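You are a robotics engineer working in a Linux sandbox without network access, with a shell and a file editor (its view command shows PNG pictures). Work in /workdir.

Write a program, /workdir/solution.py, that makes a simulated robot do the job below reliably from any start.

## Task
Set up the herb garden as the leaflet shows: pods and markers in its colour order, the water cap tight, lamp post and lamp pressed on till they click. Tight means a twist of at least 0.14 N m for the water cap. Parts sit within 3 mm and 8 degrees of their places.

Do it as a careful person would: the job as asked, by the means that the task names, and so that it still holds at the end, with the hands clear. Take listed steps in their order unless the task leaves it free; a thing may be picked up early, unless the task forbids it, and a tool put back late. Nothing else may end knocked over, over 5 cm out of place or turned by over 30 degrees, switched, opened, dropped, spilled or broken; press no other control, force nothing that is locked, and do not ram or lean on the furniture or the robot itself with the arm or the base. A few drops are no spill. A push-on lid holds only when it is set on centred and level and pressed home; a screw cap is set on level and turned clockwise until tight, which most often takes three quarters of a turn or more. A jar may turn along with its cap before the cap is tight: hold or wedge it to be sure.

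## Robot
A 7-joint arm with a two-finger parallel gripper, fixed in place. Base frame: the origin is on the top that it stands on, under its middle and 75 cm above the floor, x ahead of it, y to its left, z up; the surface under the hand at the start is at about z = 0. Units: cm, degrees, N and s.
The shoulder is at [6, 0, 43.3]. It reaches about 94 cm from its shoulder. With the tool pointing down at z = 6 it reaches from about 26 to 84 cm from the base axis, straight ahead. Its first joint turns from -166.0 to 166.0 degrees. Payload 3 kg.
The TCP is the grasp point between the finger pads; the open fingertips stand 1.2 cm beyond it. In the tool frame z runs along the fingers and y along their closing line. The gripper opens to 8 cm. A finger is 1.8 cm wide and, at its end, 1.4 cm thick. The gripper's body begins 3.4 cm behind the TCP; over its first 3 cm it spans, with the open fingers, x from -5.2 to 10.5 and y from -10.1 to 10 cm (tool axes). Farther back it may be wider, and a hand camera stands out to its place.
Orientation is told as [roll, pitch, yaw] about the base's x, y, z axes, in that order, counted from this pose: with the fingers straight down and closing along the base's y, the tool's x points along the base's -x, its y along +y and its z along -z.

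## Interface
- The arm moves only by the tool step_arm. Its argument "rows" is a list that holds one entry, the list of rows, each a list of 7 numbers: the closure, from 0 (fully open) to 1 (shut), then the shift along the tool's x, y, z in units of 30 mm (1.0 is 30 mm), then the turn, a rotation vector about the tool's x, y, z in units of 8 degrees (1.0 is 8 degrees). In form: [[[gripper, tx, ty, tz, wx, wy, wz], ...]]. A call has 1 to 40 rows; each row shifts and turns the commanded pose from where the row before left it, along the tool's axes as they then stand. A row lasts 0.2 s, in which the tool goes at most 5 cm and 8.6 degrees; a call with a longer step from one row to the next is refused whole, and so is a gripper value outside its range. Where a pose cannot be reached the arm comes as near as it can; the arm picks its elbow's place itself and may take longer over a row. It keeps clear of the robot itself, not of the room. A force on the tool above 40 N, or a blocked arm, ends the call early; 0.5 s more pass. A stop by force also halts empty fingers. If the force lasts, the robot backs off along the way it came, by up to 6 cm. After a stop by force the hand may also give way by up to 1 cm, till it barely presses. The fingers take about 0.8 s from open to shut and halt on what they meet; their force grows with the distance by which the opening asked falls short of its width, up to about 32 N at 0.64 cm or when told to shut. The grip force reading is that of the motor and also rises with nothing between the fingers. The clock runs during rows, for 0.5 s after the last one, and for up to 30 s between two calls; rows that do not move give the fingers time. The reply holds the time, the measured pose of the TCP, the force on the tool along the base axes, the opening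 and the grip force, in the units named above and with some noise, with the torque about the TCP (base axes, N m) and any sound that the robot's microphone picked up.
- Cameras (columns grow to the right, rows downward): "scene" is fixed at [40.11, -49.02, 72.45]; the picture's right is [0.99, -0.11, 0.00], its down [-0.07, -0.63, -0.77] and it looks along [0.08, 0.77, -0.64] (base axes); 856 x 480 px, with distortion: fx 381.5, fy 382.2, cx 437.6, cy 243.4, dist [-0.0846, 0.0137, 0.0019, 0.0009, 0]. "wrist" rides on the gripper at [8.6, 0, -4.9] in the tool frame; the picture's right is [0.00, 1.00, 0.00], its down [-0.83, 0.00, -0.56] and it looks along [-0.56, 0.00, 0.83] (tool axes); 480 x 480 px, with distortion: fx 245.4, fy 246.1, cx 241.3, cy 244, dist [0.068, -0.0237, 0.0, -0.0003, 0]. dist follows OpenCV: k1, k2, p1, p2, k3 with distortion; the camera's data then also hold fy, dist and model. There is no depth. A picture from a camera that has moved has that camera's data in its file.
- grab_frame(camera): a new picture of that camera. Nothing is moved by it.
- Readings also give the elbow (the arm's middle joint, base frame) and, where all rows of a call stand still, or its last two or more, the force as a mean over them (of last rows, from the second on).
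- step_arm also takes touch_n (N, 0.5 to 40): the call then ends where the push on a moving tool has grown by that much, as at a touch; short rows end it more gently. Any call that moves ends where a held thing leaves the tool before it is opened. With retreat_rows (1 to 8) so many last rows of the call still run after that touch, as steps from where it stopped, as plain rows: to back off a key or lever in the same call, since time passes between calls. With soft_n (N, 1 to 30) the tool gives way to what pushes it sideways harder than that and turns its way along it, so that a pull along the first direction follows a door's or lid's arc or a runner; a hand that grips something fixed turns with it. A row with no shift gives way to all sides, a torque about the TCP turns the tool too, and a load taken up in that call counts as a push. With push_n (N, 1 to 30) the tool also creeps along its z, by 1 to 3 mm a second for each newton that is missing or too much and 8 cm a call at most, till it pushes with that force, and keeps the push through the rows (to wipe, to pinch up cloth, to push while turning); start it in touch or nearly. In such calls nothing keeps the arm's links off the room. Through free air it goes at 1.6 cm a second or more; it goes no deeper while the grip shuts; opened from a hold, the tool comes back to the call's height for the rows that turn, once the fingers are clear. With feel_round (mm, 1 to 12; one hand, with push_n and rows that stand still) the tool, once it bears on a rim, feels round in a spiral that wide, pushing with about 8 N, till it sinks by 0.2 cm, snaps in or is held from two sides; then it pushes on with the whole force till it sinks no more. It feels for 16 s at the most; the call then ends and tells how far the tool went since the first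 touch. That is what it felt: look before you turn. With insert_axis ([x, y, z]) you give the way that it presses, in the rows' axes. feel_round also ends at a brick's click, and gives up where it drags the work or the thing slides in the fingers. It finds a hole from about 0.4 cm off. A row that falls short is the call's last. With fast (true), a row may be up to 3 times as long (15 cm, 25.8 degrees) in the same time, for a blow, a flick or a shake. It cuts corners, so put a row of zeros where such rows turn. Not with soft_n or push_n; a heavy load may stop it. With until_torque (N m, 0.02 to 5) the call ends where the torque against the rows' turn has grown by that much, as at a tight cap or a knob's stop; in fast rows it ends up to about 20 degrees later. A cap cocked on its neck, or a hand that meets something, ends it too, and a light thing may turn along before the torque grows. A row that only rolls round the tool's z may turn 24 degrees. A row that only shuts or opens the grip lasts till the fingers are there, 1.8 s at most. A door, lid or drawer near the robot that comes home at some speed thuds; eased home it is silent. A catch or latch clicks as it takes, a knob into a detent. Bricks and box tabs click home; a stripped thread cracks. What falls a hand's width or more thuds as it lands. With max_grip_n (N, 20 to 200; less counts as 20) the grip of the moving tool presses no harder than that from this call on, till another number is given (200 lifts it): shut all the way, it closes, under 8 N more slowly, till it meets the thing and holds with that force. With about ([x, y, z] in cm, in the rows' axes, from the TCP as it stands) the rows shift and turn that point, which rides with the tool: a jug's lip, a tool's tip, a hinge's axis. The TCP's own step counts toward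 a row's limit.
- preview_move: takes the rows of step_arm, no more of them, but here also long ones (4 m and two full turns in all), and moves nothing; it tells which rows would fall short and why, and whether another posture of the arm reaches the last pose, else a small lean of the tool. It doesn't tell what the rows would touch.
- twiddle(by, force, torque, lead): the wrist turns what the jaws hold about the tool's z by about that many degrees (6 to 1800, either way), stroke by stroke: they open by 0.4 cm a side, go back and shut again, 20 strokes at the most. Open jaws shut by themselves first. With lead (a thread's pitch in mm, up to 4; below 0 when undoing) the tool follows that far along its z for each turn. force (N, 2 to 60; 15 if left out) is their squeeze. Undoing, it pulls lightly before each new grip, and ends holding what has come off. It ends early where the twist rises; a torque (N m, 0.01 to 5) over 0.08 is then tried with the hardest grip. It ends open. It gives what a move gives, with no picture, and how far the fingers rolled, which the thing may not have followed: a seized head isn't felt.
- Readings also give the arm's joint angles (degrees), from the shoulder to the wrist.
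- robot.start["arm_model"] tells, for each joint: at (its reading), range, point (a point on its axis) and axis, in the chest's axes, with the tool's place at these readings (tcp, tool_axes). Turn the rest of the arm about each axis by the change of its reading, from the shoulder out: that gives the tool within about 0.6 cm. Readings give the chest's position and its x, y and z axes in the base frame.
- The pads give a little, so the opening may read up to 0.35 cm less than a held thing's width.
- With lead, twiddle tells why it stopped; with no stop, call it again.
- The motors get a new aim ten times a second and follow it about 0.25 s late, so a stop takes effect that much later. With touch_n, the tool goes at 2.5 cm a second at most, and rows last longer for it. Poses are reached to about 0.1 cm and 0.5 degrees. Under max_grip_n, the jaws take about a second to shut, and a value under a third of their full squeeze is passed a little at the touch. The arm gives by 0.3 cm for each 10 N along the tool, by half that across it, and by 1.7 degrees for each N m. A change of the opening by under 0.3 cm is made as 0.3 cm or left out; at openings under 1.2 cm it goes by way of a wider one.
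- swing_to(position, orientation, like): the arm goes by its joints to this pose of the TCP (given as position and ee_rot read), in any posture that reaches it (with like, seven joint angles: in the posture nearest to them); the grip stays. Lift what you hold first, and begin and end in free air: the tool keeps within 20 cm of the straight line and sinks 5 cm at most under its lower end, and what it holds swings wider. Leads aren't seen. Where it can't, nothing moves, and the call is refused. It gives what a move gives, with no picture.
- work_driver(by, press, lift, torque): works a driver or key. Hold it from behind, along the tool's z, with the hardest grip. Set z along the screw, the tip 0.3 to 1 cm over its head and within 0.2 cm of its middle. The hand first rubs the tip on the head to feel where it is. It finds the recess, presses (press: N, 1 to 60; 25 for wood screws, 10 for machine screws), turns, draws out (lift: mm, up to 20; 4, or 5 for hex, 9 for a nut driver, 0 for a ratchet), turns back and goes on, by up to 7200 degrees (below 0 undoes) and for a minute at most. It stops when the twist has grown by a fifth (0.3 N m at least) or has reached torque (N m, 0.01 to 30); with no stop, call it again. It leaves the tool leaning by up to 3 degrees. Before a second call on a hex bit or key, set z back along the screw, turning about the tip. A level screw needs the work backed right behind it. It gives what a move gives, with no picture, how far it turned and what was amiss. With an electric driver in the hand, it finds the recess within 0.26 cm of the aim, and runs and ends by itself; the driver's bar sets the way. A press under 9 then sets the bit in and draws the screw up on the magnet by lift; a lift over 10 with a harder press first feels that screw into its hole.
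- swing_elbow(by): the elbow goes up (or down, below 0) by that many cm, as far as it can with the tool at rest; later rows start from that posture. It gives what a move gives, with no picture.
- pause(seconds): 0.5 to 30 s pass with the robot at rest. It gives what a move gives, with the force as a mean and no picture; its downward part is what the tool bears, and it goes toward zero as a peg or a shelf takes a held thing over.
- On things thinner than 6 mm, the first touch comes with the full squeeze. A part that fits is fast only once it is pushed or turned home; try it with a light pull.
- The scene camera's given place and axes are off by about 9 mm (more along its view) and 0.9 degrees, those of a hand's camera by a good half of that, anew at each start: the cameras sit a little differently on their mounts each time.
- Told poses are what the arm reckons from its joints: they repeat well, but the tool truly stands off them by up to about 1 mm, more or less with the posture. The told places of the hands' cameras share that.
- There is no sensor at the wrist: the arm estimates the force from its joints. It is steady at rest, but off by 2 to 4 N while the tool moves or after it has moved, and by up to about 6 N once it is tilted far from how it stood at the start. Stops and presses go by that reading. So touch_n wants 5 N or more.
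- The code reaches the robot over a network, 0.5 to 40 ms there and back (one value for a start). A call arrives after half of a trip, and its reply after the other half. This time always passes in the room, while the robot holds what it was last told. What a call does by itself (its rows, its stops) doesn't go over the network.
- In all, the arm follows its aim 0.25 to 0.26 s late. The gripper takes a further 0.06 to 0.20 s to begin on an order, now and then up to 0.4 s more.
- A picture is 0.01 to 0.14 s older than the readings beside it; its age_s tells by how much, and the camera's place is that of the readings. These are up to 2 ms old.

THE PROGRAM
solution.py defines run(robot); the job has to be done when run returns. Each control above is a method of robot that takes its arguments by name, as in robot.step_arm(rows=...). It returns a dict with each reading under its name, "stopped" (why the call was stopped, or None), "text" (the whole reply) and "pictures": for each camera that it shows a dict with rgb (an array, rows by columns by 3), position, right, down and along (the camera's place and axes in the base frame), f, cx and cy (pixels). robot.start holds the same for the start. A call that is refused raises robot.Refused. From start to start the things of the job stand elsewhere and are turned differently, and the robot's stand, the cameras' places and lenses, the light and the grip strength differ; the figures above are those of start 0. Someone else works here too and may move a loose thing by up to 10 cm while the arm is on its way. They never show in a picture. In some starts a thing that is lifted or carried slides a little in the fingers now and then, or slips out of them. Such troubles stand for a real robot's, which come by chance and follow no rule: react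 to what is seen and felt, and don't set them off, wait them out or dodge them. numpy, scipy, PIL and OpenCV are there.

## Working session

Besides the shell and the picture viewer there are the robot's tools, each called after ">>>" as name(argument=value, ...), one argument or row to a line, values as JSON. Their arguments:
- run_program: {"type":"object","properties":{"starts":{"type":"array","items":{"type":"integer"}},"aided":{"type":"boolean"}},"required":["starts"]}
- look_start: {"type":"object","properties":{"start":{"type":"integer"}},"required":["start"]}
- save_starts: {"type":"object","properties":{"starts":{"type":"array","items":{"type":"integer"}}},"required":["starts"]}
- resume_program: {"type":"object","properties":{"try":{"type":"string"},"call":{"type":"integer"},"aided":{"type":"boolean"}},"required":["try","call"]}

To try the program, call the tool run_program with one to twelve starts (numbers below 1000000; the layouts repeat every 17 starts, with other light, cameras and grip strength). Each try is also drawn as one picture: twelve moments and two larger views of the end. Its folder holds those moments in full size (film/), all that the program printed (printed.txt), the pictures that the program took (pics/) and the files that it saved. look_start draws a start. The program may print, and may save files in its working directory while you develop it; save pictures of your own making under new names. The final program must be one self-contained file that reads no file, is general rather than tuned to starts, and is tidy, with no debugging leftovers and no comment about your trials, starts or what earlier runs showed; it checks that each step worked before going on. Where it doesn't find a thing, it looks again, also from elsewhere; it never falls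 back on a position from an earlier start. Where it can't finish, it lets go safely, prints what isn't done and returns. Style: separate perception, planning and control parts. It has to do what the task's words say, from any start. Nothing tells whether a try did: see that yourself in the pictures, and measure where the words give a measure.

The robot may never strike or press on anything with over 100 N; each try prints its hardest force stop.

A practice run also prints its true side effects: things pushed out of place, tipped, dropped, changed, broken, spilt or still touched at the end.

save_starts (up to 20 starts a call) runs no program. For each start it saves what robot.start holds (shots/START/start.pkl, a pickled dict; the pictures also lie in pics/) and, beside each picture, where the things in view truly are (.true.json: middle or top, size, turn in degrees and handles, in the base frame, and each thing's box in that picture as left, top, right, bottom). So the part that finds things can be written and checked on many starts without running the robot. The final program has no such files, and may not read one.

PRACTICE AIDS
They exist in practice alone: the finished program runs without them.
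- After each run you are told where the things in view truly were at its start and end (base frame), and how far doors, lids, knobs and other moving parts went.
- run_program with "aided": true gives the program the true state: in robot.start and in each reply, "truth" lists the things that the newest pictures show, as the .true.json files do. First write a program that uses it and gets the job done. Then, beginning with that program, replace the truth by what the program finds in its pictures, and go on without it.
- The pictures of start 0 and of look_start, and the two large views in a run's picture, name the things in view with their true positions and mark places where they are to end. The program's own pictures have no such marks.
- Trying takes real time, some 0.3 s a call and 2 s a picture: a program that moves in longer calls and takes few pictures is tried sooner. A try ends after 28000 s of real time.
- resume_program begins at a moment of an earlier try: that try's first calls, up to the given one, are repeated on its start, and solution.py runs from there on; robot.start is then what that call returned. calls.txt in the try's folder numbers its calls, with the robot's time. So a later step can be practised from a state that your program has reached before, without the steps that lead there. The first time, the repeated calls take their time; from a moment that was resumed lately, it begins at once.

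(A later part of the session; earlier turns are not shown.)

```bash
cd /workdir && wc -l src/* && cat build.sh
```

```text
    15 src/00_head.py
   213 src/10_geometry.py
   138 src/20_robot_model.py
   260 src/30_kit.py
   536 src/40_perception.py
   603 src/50_planning.py
   343 src/60_control.py
   432 src/70_job.py
  2540 total
#!/bin/bash
# build.sh [dev script]: solution.py from src (plus the development helpers)
cd /workdir
if [ -z "$1" ]; then cat src/[0-9]*.py | grep -v '#dev$' > solution.py; else cat src/[0-9]*.py dev_world.py dev_run.py "$@" > solution.py; fi
python3 -m py_compile solution.py && wc -l solution.py
```

```bash
cd /workdir && cat src/00_head* src/10_geometry* src/20_robot_model*
```

```text
"""Sets up the herb garden: net pots, pods, domes, markers, float gauge, water cap, lamp post, lamp.

Parts of this file: geometry, the robot's model, the kit's model, perception, planning, control, the job.
Lengths are in cm and angles in degrees; poses are in the robot's base frame unless said otherwise.
"""
import collections
import functools
import itertools
import warnings
from dataclasses import dataclass, field, replace

import cv2
import numpy as np
from scipy.spatial.transform import Rotation


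# ======================================================================================
# Geometry
# ======================================================================================

X, Y, Z = np.eye(3)


def unit(v):
    v = np.asarray(v, float)
    return v / np.maximum(np.linalg.norm(v, axis=-1, keepdims=True), 1e-12)


def about(axis, degrees):
    """Rotation matrices about the coordinate axis 0, 1 or 2."""
    a = np.radians(np.asarray(degrees, float))
    i, j = (axis + 1) % 3, (axis + 2) % 3
    R = np.zeros(a.shape + (3, 3))
    R[..., axis, axis] = 1
    R[..., i, i] = R[..., j, j] = np.cos(a)
    R[..., j, i] = np.sin(a)
    R[..., i, j] = -np.sin(a)
    return R


def turn(vector):
    """Rotation matrix of a rotation vector in degrees."""
    return Rotation.from_rotvec(np.radians(vector)).as_matrix()


def turn_of(R):
    return np.degrees(Rotation.from_matrix(R).as_rotvec())


def angle_between(a, b):
    return np.degrees(np.arccos(np.clip(np.dot(unit(a), unit(b)), -1, 1)))


def turn_onto(a, b):
    """The shortest rotation that takes the direction a to the direction b."""
    axis = np.cross(a, b)
    if np.linalg.norm(axis) < 1e-9:
        axis = np.cross(a, X if abs(unit(a)[0]) < 0.9 else Y)
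    return turn(unit(axis) * angle_between(a, b))


class Pose:
    def __init__(self, p=(0, 0, 0), R=None):
        self.p = np.array(p, float)
        self.R = np.eye(3) if R is None else np.array(R, float)

    def __mul__(self, other):
        return Pose(self.p + self.R @ other.p, self.R @ other.R)

    def __call__(self, points):
        return np.asarray(points, float) @ self.R.T + self.p

    def inv(self):
        return Pose(-self.R.T @ self.p, self.R.T)

    def moved(self, shift):
        return Pose(self.p + shift, self.R)

    def turned(self, R, centre=None):
        centre = self.p if centre is None else centre
        return Pose(centre + R @ (self.p - centre), R @ self.R)

    def toward(self, other, share):
        return Pose(self.p + share * (other.p - self.p), turn(share * turn_of(other.R @ self.R.T)) @ self.R)

    def gap_to(self, other):
        return np.linalg.norm(other.p - self.p), np.linalg.norm(turn_of(self.R.T @ other.R))


@dataclass
class Solid:
    """A box, or a cylinder round its z, with half sizes and rounded edges."""
    pose: Pose
    half: np.ndarray
    round: bool = False
    fillet: float = 0.0

    def placed(self, pose):
        return Solid(pose * self.pose, self.half, self.round, self.fillet)

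    def skin(self, step):
        hx, hy, hz = self.half
        if self.round:
            return self.pose(lathe_skin([(0, -hz), (hx, -hz), (hx, hz), (0, hz)], step))
        return self.pose(loft_skin([(-hx, hx, -hy, hy, -hz), (-hx, hx, -hy, hy, hz)], step))


def box(x0, x1, y0, y1, z0, z1, fillet=0.0):
    low, high = np.array([x0, y0, z0], float), np.array([x1, y1, z1], float)
    return Solid(Pose((low + high) / 2), (high - low) / 2, False, fillet)


def cylinder(radius, z0, z1, x=0.0, y=0.0):
    return Solid(Pose((x, y, (z0 + z1) / 2)), np.array([radius, radius, (z1 - z0) / 2]), True)


def spaced(a, b, step):
    a, b = np.asarray(a, float), np.asarray(b, float)
    return np.linspace(a, b, int(np.ceil(np.max(np.abs(b - a)) / step - 1e-9)) + 1)


def loft_skin(sections, step):
    """Surface points of a body given by rectangles (x0, x1, y0, y1, z)."""
    layers = np.vstack([spaced(a, b, step) for a, b in zip(sections, sections[1:])])
    points = []
    for k, (x0, x1, y0, y1, z) in enumerate(layers):
        grid = np.stack(np.meshgrid(spaced(x0, x1, step), spaced(y0, y1, step), [z]), -1)[:, :, 0]
        if 0 < k < len(layers) - 1:
            grid = np.vstack([grid[0], grid[-1], grid[1:-1, 0], grid[1:-1, -1]])
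        points.append(grid.reshape(-1, 3))
    return np.vstack(points)


def ring(radius, z, count):
    a = np.arange(count) * 2 * np.pi / count
    return np.c_[radius * np.cos(a), radius * np.sin(a), np.full(count, float(z))]


def lathe_skin(profile, step):
    """Surface points of a body turned from a profile of (radius, z)."""
    line = np.vstack([spaced(a, b, step) for a, b in zip(profile, profile[1:])])
    return np.vstack([ring(r, z, int(np.ceil(2 * np.pi * r / step)) + 1) for r, z in line])


class Cloud:
    """Surface points in a tree of balls, so that far bunches can be skipped. Each ball's centre is one of the points."""
    FAN = 8

    def __init__(self, points):
        self.points = points
        depth = max(int(np.ceil(np.log(len(points) / 12) / np.log(self.FAN))), 1)
        size = int(np.ceil(len(points) / self.FAN ** depth))
        bunches = np.resize(points, (1, size * self.FAN ** depth, 3))
        while bunches.shape[1] > size:
            longest = np.ptp(bunches, axis=1).argmax(1)
            order = np.take_along_axis(bunches, longest[:, None, None], 2).argsort(1)
            bunches = np.take_along_axis(bunches, order, 1).reshape(2 * len(bunches), -1, 3)
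        self.levels = []
        for count in [self.FAN ** k for k in range(depth + 1)] + [size * self.FAN ** depth]:
            bunches = bunches.reshape(count, -1, 3)
            off_middle = np.linalg.norm(bunches - (bunches.min(1) + bunches.max(1))[:, None] / 2, axis=2)
            centres = bunches[np.arange(count), off_middle.argmin(1)]
            balls = np.c_[centres, np.linalg.norm(bunches - centres[:, None], axis=2).max(1)]
            parents = len(self.levels[-1]) * self.levels[-1].shape[2] if self.levels else 1
            self.levels.append(np.ascontiguousarray(balls.reshape(parents, -1, 4).transpose(0, 2, 1), np.float32))


class Obstacles:
    """Signed distances to a set of solids."""

    def __init__(self, solids):
        self.p = np.array([s.pose.p for s in solids]).reshape(-1, 3)
        self.R = np.array([s.pose.R for s in solids]).reshape(-1, 3, 3)
        self.fillet = np.array([s.fillet for s in solids], np.float32)
        self.half = np.array([s.half for s in solids], np.float32).reshape(-1, 3) - self.fillet[:, None]
        self.round = np.array([s.round for s in solids], bool)

    def distance_to(self, index, local):
        """Distances of the points local[i, :, j], given in the frame of the solid index[i], from that solid."""
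        x, y, z = np.abs(local).transpose(1, 0, 2)
        rounds, half = self.round[index, None], self.half[index].T[:, :, None]
        x, y, z = np.sqrt(x * x + rounds * y * y) - half[0], ~rounds * y - half[1], z - half[2]
        outside = np.sqrt(np.maximum(x, 0) ** 2 + np.maximum(y, 0) ** 2 + np.maximum(z, 0) ** 2)
        return outside + np.minimum(np.maximum(np.maximum(x, y), z), 0) - self.fillet[index, None]

    def distances(self, points):
        """Distances (solids by points)."""
        local = self.R.transpose(0, 2, 1) @ (np.reshape(points, (-1, 3)).T - self.p[:, :, None])
        return self.distance_to(np.arange(len(self.p)), local.astype(np.float32))

    def distance(self, points):
        points = np.asarray(points, float)
        return self.distances(points).min(0, initial=99.0).reshape(points.shape[:-1])

    def entry(self, eye, points, grow=0.0):
        """Where the rays from the eye through the points enter each solid (1 is at the point); infinite if they miss."""
        start, step = (eye - self.p)[:, None] @ self.R, (points - eye) @ self.R + 1e-9
        half = (self.half + self.fillet[:, None] + grow)[:, None]
        ends = (-half - start) / step, (half - start) / step
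        near, far = np.minimum(*ends), np.maximum(*ends)
        o, d, radius = start[self.round, :, :2], step[self.round, :, :2], half[self.round, :, 0]
        a, b = (d * d).sum(2), (o * d).sum(2)
        root = np.sqrt(np.maximum(b * b - a * ((o * o).sum(2) - radius ** 2), 0))
        near[self.round, :, 0], far[self.round, :, 0] = (-b - root) / a, (-b + root) / a
        near = np.maximum(np.maximum(near[..., 0], near[..., 1]), np.maximum(near[..., 2], 0))
        return np.where(near < np.minimum(np.minimum(far[..., 0], far[..., 1]), far[..., 2]), near, np.inf)

    def clearance(self, cloud, p, R, cap, floor=-0.5):
        """The least distance of a cloud at each of the poses (p, R); at most cap, and exact only above the floor."""
        least = np.full(len(p), cap, np.float32)
        root = cloud.levels[0].ravel()
        solid, pose = np.nonzero(self.distances(p + R @ root[:3]) < root[3] + cap)
        back = self.R[solid].transpose(0, 2, 1)
        axes, origins = (back @ R[pose]).astype(np.float32), (back @ (p[pose] - self.p[solid])[:, :, None]).astype(np.float32)
        pair, parent = np.arange(len(solid)), np.zeros(len(solid), int)
        for level in cloud.levels[1:]:
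            balls = level[parent]
            distance = self.distance_to(solid[pair], axes[pair] @ balls[:, :3] + origins[pair])
            np.minimum.at(least, pose[pair], distance.min(1))
            bound = least[pose[pair], None]
            near, child = np.nonzero((distance - balls[:, 3] < bound - 0.02) & (bound > floor))
            pair, parent = pair[near], parent[near] * level.shape[2] + child
        return least


def stacked(poses):
    return np.array([t.p for t in poses]).reshape(-1, 3), np.array([t.R for t in poses]).reshape(-1, 3, 3)


# ======================================================================================
# The robot's model: kinematics and shape
# ======================================================================================

DOWN = np.diag([-1.0, 1.0, -1.0])           # the tool's axes at orientation [0, 0, 0]
SHOULDER = np.array([6.0, 0.0, 43.3])
UPPER_ARM = np.array([8.25, 0.0, 31.6])
FOREARM = np.array([-8.25, 0.0, 38.4])
WRIST = np.array([-8.8, 0.0, 20.7])
JOINT_RANGE = np.array([[-164, 164], [-99, 99], [-164, 164], [6, 174], [-164, 164], [-33, 179], [-209, 119.0]])
CAMERA = Pose((8.6, 0, -4.9), np.array([[0, 1, 0], [-0.826, 0, -0.5636], [-0.5636, 0, 0.826]]).T)
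PAD_MIDDLE, PAD_HALF, TIP = 0.4, 0.8, 1.2   # along the tool's z
FULL_OPENING = 8.0
STAND = [box(-22, 14.7, -13.1, 21.8, 6.6, 10.3), cylinder(10, 0, 7, 4, 0), box(-10, 7, -10, 10, 10, 14),
         cylinder(7.1, 10, 50, 6, 0), cylinder(3.6, 10, 120, -18.5, 14.5)]

FOREARM_BALLS = np.array([[0, 0, -33, 7], [0, 0, -26, 6.5], [0, 0, -20, 6.3], [0, 4, -16, 5.5],
                          [0, 8, -11, 4.5], [0, 8, -5, 4.7], [0, 7, 0, 5.5]])
WRIST_BALLS = np.array([[0, -1, 0, 5.8], [-4.4, 0, 0, 5.5], [-8.8, 0, -3.5, 5.3]])
# Points of the hand (tool frame), and how far the arm's own control keeps them from its first axis.
KEPT_OFF = np.array([[8.7, 0, -5.9, 11.9], [-4.1, 0, -6.2, 11.15], [0, 7.5, -6.5, 11.5], [0, -7.5, -6.5, 11.5],
                     [0, 0, -6.5, 11.5], [0, 0, -13, 12.5], [0, -6, -12.5, 11.5]])


def link_frames(q):
    """The links' axes, the elbow, the wrist and the TCP at the joint angles q (rows of seven)."""
    q = np.asarray(q, float)
    R = [about(2, q[..., 0])]
    for k in range(1, 7):
        R.append(R[-1] @ about(1 if k % 2 else 2, q[..., k]))
    elbow = SHOULDER + R[2] @ UPPER_ARM
    wrist = elbow + R[3] @ FOREARM
    return R, elbow, wrist, wrist + R[5] @ WRIST


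def tool_at(q):
    R, _, _, tcp = link_frames(q)
    return Pose(tcp, R[6])


def tool_pose(p, yaw, pitch):
    """The tool with its camera on the side opposite to the yaw, and raised by the pitch."""
    return Pose(p, about(2, yaw) @ about(1, pitch) @ DOWN)


def solve_postures(p, R, step):
    """The joint angles that reach the poses (p, R), sampled along the last joint; and the pose of each."""
    samples = np.arange(JOINT_RANGE[6, 0] + 1, JOINT_RANGE[6, 1], step)
    index, q7 = np.repeat(np.arange(len(p)), len(samples)), np.tile(samples, len(p))
    R6 = R[index] @ about(2, -q7)
    reach = p[index] - R6 @ WRIST - SHOULDER
    a, b = np.linalg.norm(UPPER_ARM), np.linalg.norm(FOREARM)
    bend = ((reach ** 2).sum(1) - a * a - b * b) / (2 * a * b)
    q4 = np.degrees(np.arccos(np.clip(bend, -1, 1)) + np.arctan2(UPPER_ARM[0], UPPER_ARM[2])
                    - np.arctan2(FOREARM[0], FOREARM[2]))
    in4 = UPPER_ARM @ about(1, q4) + FOREARM
    in6 = np.einsum('nij,ni->nj', R6, reach)
    slant = in4[:, 2] / np.hypot(in6[:, 0], in6[:, 2])
    solvable = (abs(bend) < 1) & (abs(slant) < 1)
    index, q4, q7, R6, reach, in4, in6, slant = (v[solvable] for v in (index, q4, q7, R6, reach, in4, in6, slant))
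    found = []
    for flip in (1, -1):
        q6 = np.degrees(flip * np.arccos(slant) - np.arctan2(in6[:, 0], in6[:, 2]))
        q6 = (q6 + 107) % 360 - 107
        R5 = R6 @ about(1, -q6)
        in5 = np.einsum('nij,ni->nj', R5, reach) * np.sign(in4[:, :1])
        q5 = np.degrees(np.arctan2(-in5[:, 1], in5[:, 0]))
        R3 = R5 @ about(2, -q5) @ about(1, -q4)
        for lean in (1, -1):
            q1 = np.degrees(np.arctan2(lean * R3[:, 1, 2], lean * R3[:, 0, 2]))
            q2 = lean * np.degrees(np.arccos(np.clip(R3[:, 2, 2], -1, 1)))
            q3 = np.degrees(np.arctan2(lean * R3[:, 2, 1], -lean * R3[:, 2, 0]))
            found.append(np.c_[q1, q2, q3, q4, q5, q6, q7])
    found = np.vstack(found)
    inside = joint_room(found) > 0
    return found[inside], np.tile(index, 4)[inside]


def postures(tool, step=4.0):
    return solve_postures(tool.p[None], tool.R[None], step)[0]


def family_of(q):
    """0 for the usual wrist, 1 or 2 for one that is turned over either way, -1 for one near the singularity between."""
    roll, bend = q[..., 4], q[..., 5]
    usual = abs(roll) < 62 + 1.3 * np.clip(bend, 0, 45)
    return np.where(usual, 0, np.where(roll > 122, 1, np.where(roll < -122, 2, -1)))


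def joint_room(q):
    return np.minimum(q - JOINT_RANGE[:, 0], JOINT_RANGE[:, 1] - q).min(-1)


def arm_balls(q):
    """Centres (postures by balls) and radii of balls that enclose the forearm and the wrist."""
    R, _, wrist, _ = link_frames(q)
    centres = [balls[:, :3] @ R[k].transpose(0, 2, 1) + wrist[:, None]
               for k, balls in ((4, FOREARM_BALLS), (5, WRIST_BALLS))]
    return np.concatenate(centres, 1), np.r_[FOREARM_BALLS[:, 3], WRIST_BALLS[:, 3]]


def off_axis(points):
    return np.hypot(points[..., 0] - SHOULDER[0], points[..., 1] - SHOULDER[1])


def body_room(p, R):
    """How much nearer to the robot's body the hand may come at the poses (p, R)."""
    return (off_axis(KEPT_OFF[:, :3] @ R.transpose(0, 2, 1) + p[:, None]) - KEPT_OFF[:, 3]).min(1)


def hand_skin(step):
    camera = Solid(Pose((8.65, 0, -5.95), CAMERA.R), np.array([1.35, 1.35, 1.35]))
    stalk = Solid(Pose((4.9, 0, -7.7), about(1, -22)), np.array([2.7, 0.6, 0.6]))
    return np.vstack([
        loft_skin([(-1.9, 1.9, -9.5, 9.5, -3.4), (-2.15, 2.15, -10.1, 10.1, -5), (-2.8, 2.8, -10.3, 10.1, -10.3)], step),
        box(-5.2, -2.5, -1.5, 1.5, -8.0, -4.5).skin(step), camera.skin(step), stalk.skin(step),
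        lathe_skin([(3.2, -9), (3.2, -10), (4.4, -11.2), (4.4, -15.5)], step),
        lathe_skin([(4.8, -16), (5.0, -22)], 2 * step),
        box(-3.2, 3.2, -9.3, -3, -15, -10.5).skin(1.5 * step), box(-1, 1, 4, 10, -11.8, -10).skin(step)])


def finger_skin(opening, step=0.3):
    y = opening / 2
    finger = loft_skin([(-0.9, 0.9, y, y + 1.4, TIP), (-0.9, 0.9, y, y + 1.4, -0.5),
                        (-1.05, 1.05, y + 0.7, y + 2.5, -2.2), (-1.2, 1.2, y + 1.0, y + 2.5, -3.4)], step)
    return np.vstack([finger, finger * [1, -1, 1]])


def hand_solids(opening):
    """What of the hand stands in the camera's way."""
    y = opening / 2
    finger = [(-0.9, 0.9, y, y + 1.4, -0.9, TIP), (-1.05, 1.05, y + 0.3, y + 2.0, -1.9, -0.5), (-1.2, 1.2, y + 0.7, y + 2.5, -3.4, -1.6)]
    return [box(x0, x1, *sorted((side * y0, side * y1)), z0, z1) for x0, x1, y0, y1, z0, z1 in finger
            for side in (1, -1)] + [box(-2.1, 2.1, -10, 10, -10, -3.3)]


HAND = Cloud(hand_skin(0.55))
```

```bash
cd /workdir && cat src/30_kit*
```

```text
# ======================================================================================
# The kit's model. A part's frame has its origin under its middle, z up and y along the trough.
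# ======================================================================================

@dataclass
class Body:
    """A convex piece of a thing as the camera sees it: sections (radius, z) or (half x, half y, z)."""
    sections: list
    tint: str = ''              # none: the part's own colour
    weight: float = 1.0         # how much its outline counts
    at: tuple = (0, 0, 0)
    lying: bool = True          # whether its outline shows when the thing lies on its side

    def __post_init__(self):
        table = np.array(self.sections, float)
        self.corners = self.at + np.vstack([
            ring(s[0], s[1], 48) if len(s) == 2 else s * np.array([[1, 1, 1], [-1, 1, 1], [-1, -1, 1], [1, -1, 1]])
            for s in table])
        low, high = self.corners.min(0), self.corners.max(0)
        self.solid = Solid(Pose((low + high) / 2), (high - low) / 2, table.shape[1] == 2)


class Looks:
    """How a thing looks: its bodies, of which the first is the most telling."""

    def __init__(self, bodies, colour=''):
        self.bodies = [replace(b, tint=b.tint or colour) for b in bodies]
        self.tint, self.anchor = self.bodies[0].tint, bodies[0].solid.pose.p
        self.corners = np.vstack([b.corners[::max(len(b.corners) // 16, 1)] for b in bodies])
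        self.solids = Obstacles([b.solid for b in bodies])
        self.opaque = np.array([b.tint not in ('hole', 'glass') for b in self.bodies])

    def shows(self, k, eye, points):
        """Which points of a body's outline the other bodies neither hide nor blend with."""
        others = self.opaque & (np.arange(len(self.bodies)) != k)
        if not others.any():
            return np.ones(len(points), bool)
        alike = np.array([b.tint == self.bodies[k].tint != 'any' for b in self.bodies])
        entry = self.solids.entry(eye, points, -0.03)
        return (entry[others] > 1).all(0) & np.isinf(entry[others & alike]).all(0)


@dataclass(eq=False)
class Kind:
    name: str
    solids: list
    holds: list                 # the solids that the pads may press on
    bodies: list
    tilts: list                 # the ways in which it can rest on a top, as rotation vectors
    holder: float = 0.0         # how deep it stands in the holder that it comes in
    pitches: tuple = tuple(range(-90, 91, 5))
    spare: float = 0.7          # room between each open pad and the part

    def __post_init__(self):
        self.round = all(s.round for s in self.solids)
        self.height = max(s.pose.p[2] + s.half[2] for s in self.solids)
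        self.cloud = Cloud(np.vstack([s.skin(0.5) for s in self.solids]))


@functools.lru_cache(None)
def looks_of(kind, colour):
    return Looks(kind.bodies, colour)


POT = Kind('net pot', [cylinder(1.9, 0, 4.4), cylinder(2.6, 4.4, 5.8)], [1],
           [Body([(2.58, 4.4), (2.58, 5.8)], 'black'), Body([(1.85, 0), (1.97, 4.4)], 'black', 0.6)],
           [0 * Y, 83 * Y, 180 * Y])
POD = Kind('pod', [cylinder(1.65, 0, 6.8)], [0],
           [Body([(1.61, 3.25), (1.61, 6.7), (1.5, 6.8)]), Body([(1.6, 0), (1.6, 3.25)], 'black', 0.2)],
           [0 * Y, 90 * Y, 180 * Y])
DOME = Kind('dome', [cylinder(2.2, 0, 4.4)], [0],
            [Body([(2.18, 4.12), (1.9, 4.4)], 'glass', lying=False),
             Body([(2.18, 0), (2.18, 4.12), (1.9, 4.4)], 'glass', 0.5)],
            [0 * Y, 90 * Y, 180 * Y])
MARKER = Kind('marker', [box(-0.22, 0.22, -0.65, 0.65, 0, 1.7), box(-0.3, 0.3, -1.8, 1.8, 1.7, 4.0)], [1],
              [Body([(0.27, 1.75, 1.72), (0.27, 1.75, 4.0)]), Body([(0.22, 0.65, 0), (0.22, 0.65, 1.7)], weight=0.3)],
              [90 * Y], holder=1.5, pitches=tuple(range(-90, 91, 5)) + (-23, 47, 49, 51, 53), spare=0.5)
GAUGE = Kind('float gauge', [cylinder(0.6, 0, 10)], [0], [Body([(0.59, 0), (0.59, 9.92)], 'orange')], [90 * Y], holder=2.4)
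CAP = Kind('water cap', [cylinder(1.8, 0, 1.9)], [0], [Body([(1.76, 0.05), (1.76, 1.75), (1.7, 1.9)], 'blue')], [0 * Y, 90 * Y, 180 * Y])
POST = Kind('lamp post', [box(-0.75, 0.75, -1.25, 1.25, 0, 14.9), box(-0.5, 0.5, -1.0, 1.0, 14.9, 16.8)], [0],
            [Body([(0.42, 0.87, 16.7), (0.42, 0.87, 16.8)], 'white', 0.5), Body([(0.48, 0.95, 14.9), (0.48, 0.95, 16.7)], 'any'),
             Body([(0.74, 1.22, 2.9), (0.74, 1.22, 14.9)], 'any'), Body([(0.5, 1.0, 0), (0.5, 1.0, 2.9)], 'any', 0.5)],
            [90 * Y, 90 * X], holder=2.4, pitches=tuple(range(-90, 91, 10)))
LAMP = Kind('lamp', [box(-2, 2, -14, 14, 0, 1.4), box(-2, 2, -2.45, 2.45, 0, 2.7)], [1],
            [Body([(1.96, 13.95, 1.2), (1.88, 13.9, 1.4)], 'white'), Body([(1.95, 13.95, 0.05), (1.96, 13.95, 1.2)], 'any', 0.2),
             Body([(1.9, 2.42, 1.4), (1.94, 2.42, 2.52), (1.84, 2.32, 2.7)], 'any', 0.6)],
            [0 * Y, 180 * Y, 90 * Y], pitches=tuple(range(-30, 46, 3)))
COLOURS = ('green', 'red', 'yellow', 'purple')
# What the kit holds; the parts that are easier to tell come first.
KIT = ([(CAP, '', 1), (GAUGE, '', 1)] + [(kind, colour, 1) for kind in (POD, MARKER) for colour in COLOURS]
       + [(LAMP, '', 1), (DOME, '', 4), (POST, '', 1), (POT, '', 4)])

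# The trough's frame has its origin in the middle of its top.
TROUGH_HEIGHT = 7.6
HOLE_RADIUS = 2.02
HOLES = [np.array([-0.2, 14.8 - 7.2 * k, 0]) for k in range(4)]
SLOTS = [hole - 4.7 * X for hole in HOLES]
SOCKET = np.array([4.6, 4.0, 0])
GAUGE_HOLE = np.array([4.0, -14.5, 0])
NECK = np.array([-2.4, -14.5, 1.3])
CAP_SINKS = 0.65            # as it is screwed on
LAMP_ON_POST = Pose(14.9 * Z)
TROUGH_SOLIDS = [box(-6.5, 6.5, -19, 19, -TROUGH_HEIGHT, 0, fillet=0.4), cylinder(1.4, 0, NECK[2], *NECK[:2])]
TROUGH_LOOKS = Looks([Body([(HOLE_RADIUS, 0)], at=hole) for hole in HOLES] + [Body([(0.27, 0.715, 0)], at=slot) for slot in SLOTS]
                     + [Body([(0.61, 1.1, 0)], at=SOCKET), Body([(0.62, 0)], at=GAUGE_HOLE), Body([(0.98, 0)], at=NECK)], 'hole')

# The board under the trough and the leaflet that leans behind it, in the trough's frame.
BOARD_TOP = 1.2
BOARD = box(-23.2, 28.8, -38, 38, -TROUGH_HEIGHT - BOARD_TOP, -TROUGH_HEIGHT)
LEAFLET_FACE = Pose((8.8, 0, -TROUGH_HEIGHT), about(1, 36))
LEAFLET = box(-0.5, 4, -21.3, 21.3, 0, 33).placed(LEAFLET_FACE)
AREA = np.array([[-2.0, 60.0], [-33.0, 68.0]])      # where things are looked for
ROOM = [box(-60, 90, -120, 120, -5, 0), box(64, 90, -120, 120, 0, 150), box(-10, 26, -90, -34.5, 0, 25)]


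@dataclass(eq=False)
class Part:
    kind: Kind
    pose: Pose
    colour: str = ''
    depth: float = 0.0          # how deep it stands in a holder or in its place
    facings: tuple = (0,)       # the turns in its seat with which it shows the side that it showed at first
    parkings: int = 0           # how often it has been set down at a station
    sure: bool = True           # False until a doubtful part has been looked at closely
    tumbled: bool = False       # whether it leans on something or lies on top of it

    @property
    def looks(self):
        return looks_of(self.kind, self.colour)

    @property
    def middle(self):
        return self.pose(self.kind.height / 2 * Z)

    @property
    def upright(self):
        return self.pose.R[2, 2] > 0.9

    @property
    def standing(self):
        return abs(self.pose.R[2, 2]) > 0.99

    @property
    def racked(self):
        return self.kind is MARKER and self.depth == MARKER.holder

    @property
    def parked(self):
        """Whether it is a marker that stands in the filler neck, where it is free to turn and to lean."""
        return self.kind is MARKER and self.depth > MARKER.holder and self.pose.p[2] > BOARD_TOP + TROUGH_HEIGHT - 1

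    def solids(self):
        return [s.placed(self.pose) for s in self.kind.solids]

    def holder(self):
        """The block in which it stands at first."""
        half_x, half_y = {MARKER: (1.5, 2.5), GAUGE: (1.7, 1.7), POST: (1.8, 2.3)}[self.kind]
        return box(-half_x, half_x, -half_y, half_y, -0.2, self.depth).placed(self.pose)

    def __str__(self):
        return f'{self.colour} {self.kind.name}'.strip()


@dataclass(eq=False)
class Seat:
    """A place that a part is to take."""
    kind: Kind
    pose: Pose
    lead: float                 # how far the part goes in
    colour: str = ''
    part: Part = None
    tried: bool = False
    fast: bool = True           # False while it is still to be pressed or screwed home

    def filled(self):
        return Part(self.kind, self.pose, self.colour, self.lead)


def steps_of(trough, order):
    """The leaflet's steps, each a list of seats."""
    def at(place, depth):
        return trough * Pose(place - depth * Z)

    post = at(SOCKET, 2.9)
    return [[Seat(POT, at(hole, 4.4), 4.4) for hole in HOLES],
            [Seat(POD, at(hole, 4.0), 5.4, colour) for hole, colour in zip(HOLES, order)],
            [Seat(DOME, at(hole, -0.4), 2.4) for hole in HOLES],
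            [Seat(MARKER, at(slot, 1.65), 1.65, colour) for slot, colour in zip(SLOTS, order)],
            [Seat(GAUGE, at(GAUGE_HOLE, 7.24), 7.24)],
            [Seat(CAP, at(NECK, 0.5), 0.5, fast=False)],
            [Seat(POST, post, 2.9, fast=False)],
            [Seat(LAMP, post * LAMP_ON_POST, 1.9, fast=False)]]


@dataclass
class Scene:
    """All that is known of the room."""
    trough: Pose = None
    holders: list = field(default_factory=list)
    parts: list = field(default_factory=list)
    steps: list = field(default_factory=list)
    unseen: float = 26.0        # up to this height the work space counts as taken

    @property
    def seats(self):
        return [seat for step in self.steps for seat in step]

    def loose(self):
        return [part for part in self.parts if all(seat.part is not part for seat in self.seats)]

    def parts_for(self, seats):
        return [part for part in self.loose() if any((s.kind, s.colour) == (part.kind, part.colour) for s in seats)]

    def missing(self):
        counts = [(kind, colour, count - sum(p.kind is kind and p.colour == colour for p in self.parts))
                  for kind, colour, count in KIT]
        return [entry for entry in counts if entry[2] > 0]

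    def neighbours(self, part):
        """The markers next to a marker in the rack; they leave a gap that is only as wide as a finger."""
        return [other for other in self.parts if other is not part and other.racked and part.racked
                and np.linalg.norm(other.middle - part.middle) < 5.8]

    def add(self, part):
        if not part.kind.round:
            agreement = part.pose.R[:, 1] @ self.trough.R[:, 1] * part.upright
            part.facings = (0,) if agreement > 0.5 else (180,) if agreement < -0.5 else (0, 180)
        self.parts.append(part)
        if part.kind.holder and part.depth == part.kind.holder:
            self.holders.append(part.holder())

    def remove(self, part):
        self.parts.remove(part)
        for seat in self.seats:
            if seat.part is part:
                seat.part, seat.fast = None, part.kind not in (CAP, POST, LAMP)

    def move_trough(self, pose):
        """The trough has slid to that pose, with its seats and all that it carries."""
        change, self.trough = pose * self.trough.inv(), pose
        for thing in self.seats + [part for part in self.parts if part.depth not in (0, part.kind.holder)]:
            thing.pose = change * thing.pose

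    def fixed(self):
        kit = [s.placed(self.trough) for s in TROUGH_SOLIDS + [BOARD, LEAFLET]] if self.trough else []
        return STAND + ROOM + kit + self.holders + [box(*AREA.ravel(), 0, self.unseen)] * (self.unseen > 0)

    def obstacles(self, without=None):
        return Obstacles(self.fixed() + [s for part in self.parts if part is not without for s in part.solids()])

    def levels(self, xy, margin):
        """The heights of table, board and trough, and which of the places lie on each, give or take the margin."""
        points = np.c_[xy, np.full(len(xy), BOARD_TOP - 0.01)]
        on_board = abs(self.trough.inv()(points) - BOARD.pose.p)[:, :2] - BOARD.half[:2]
        on_trough = abs(self.trough.inv()(points))[:, :2] - TROUGH_SOLIDS[0].half[:2]
        on_board, on_trough = on_board.max(1), on_trough.max(1)
        return [(0.0, on_board > -margin), (BOARD_TOP, (on_board < margin) & (on_trough > -margin)),
                (BOARD_TOP + TROUGH_HEIGHT, on_trough < margin)]
```

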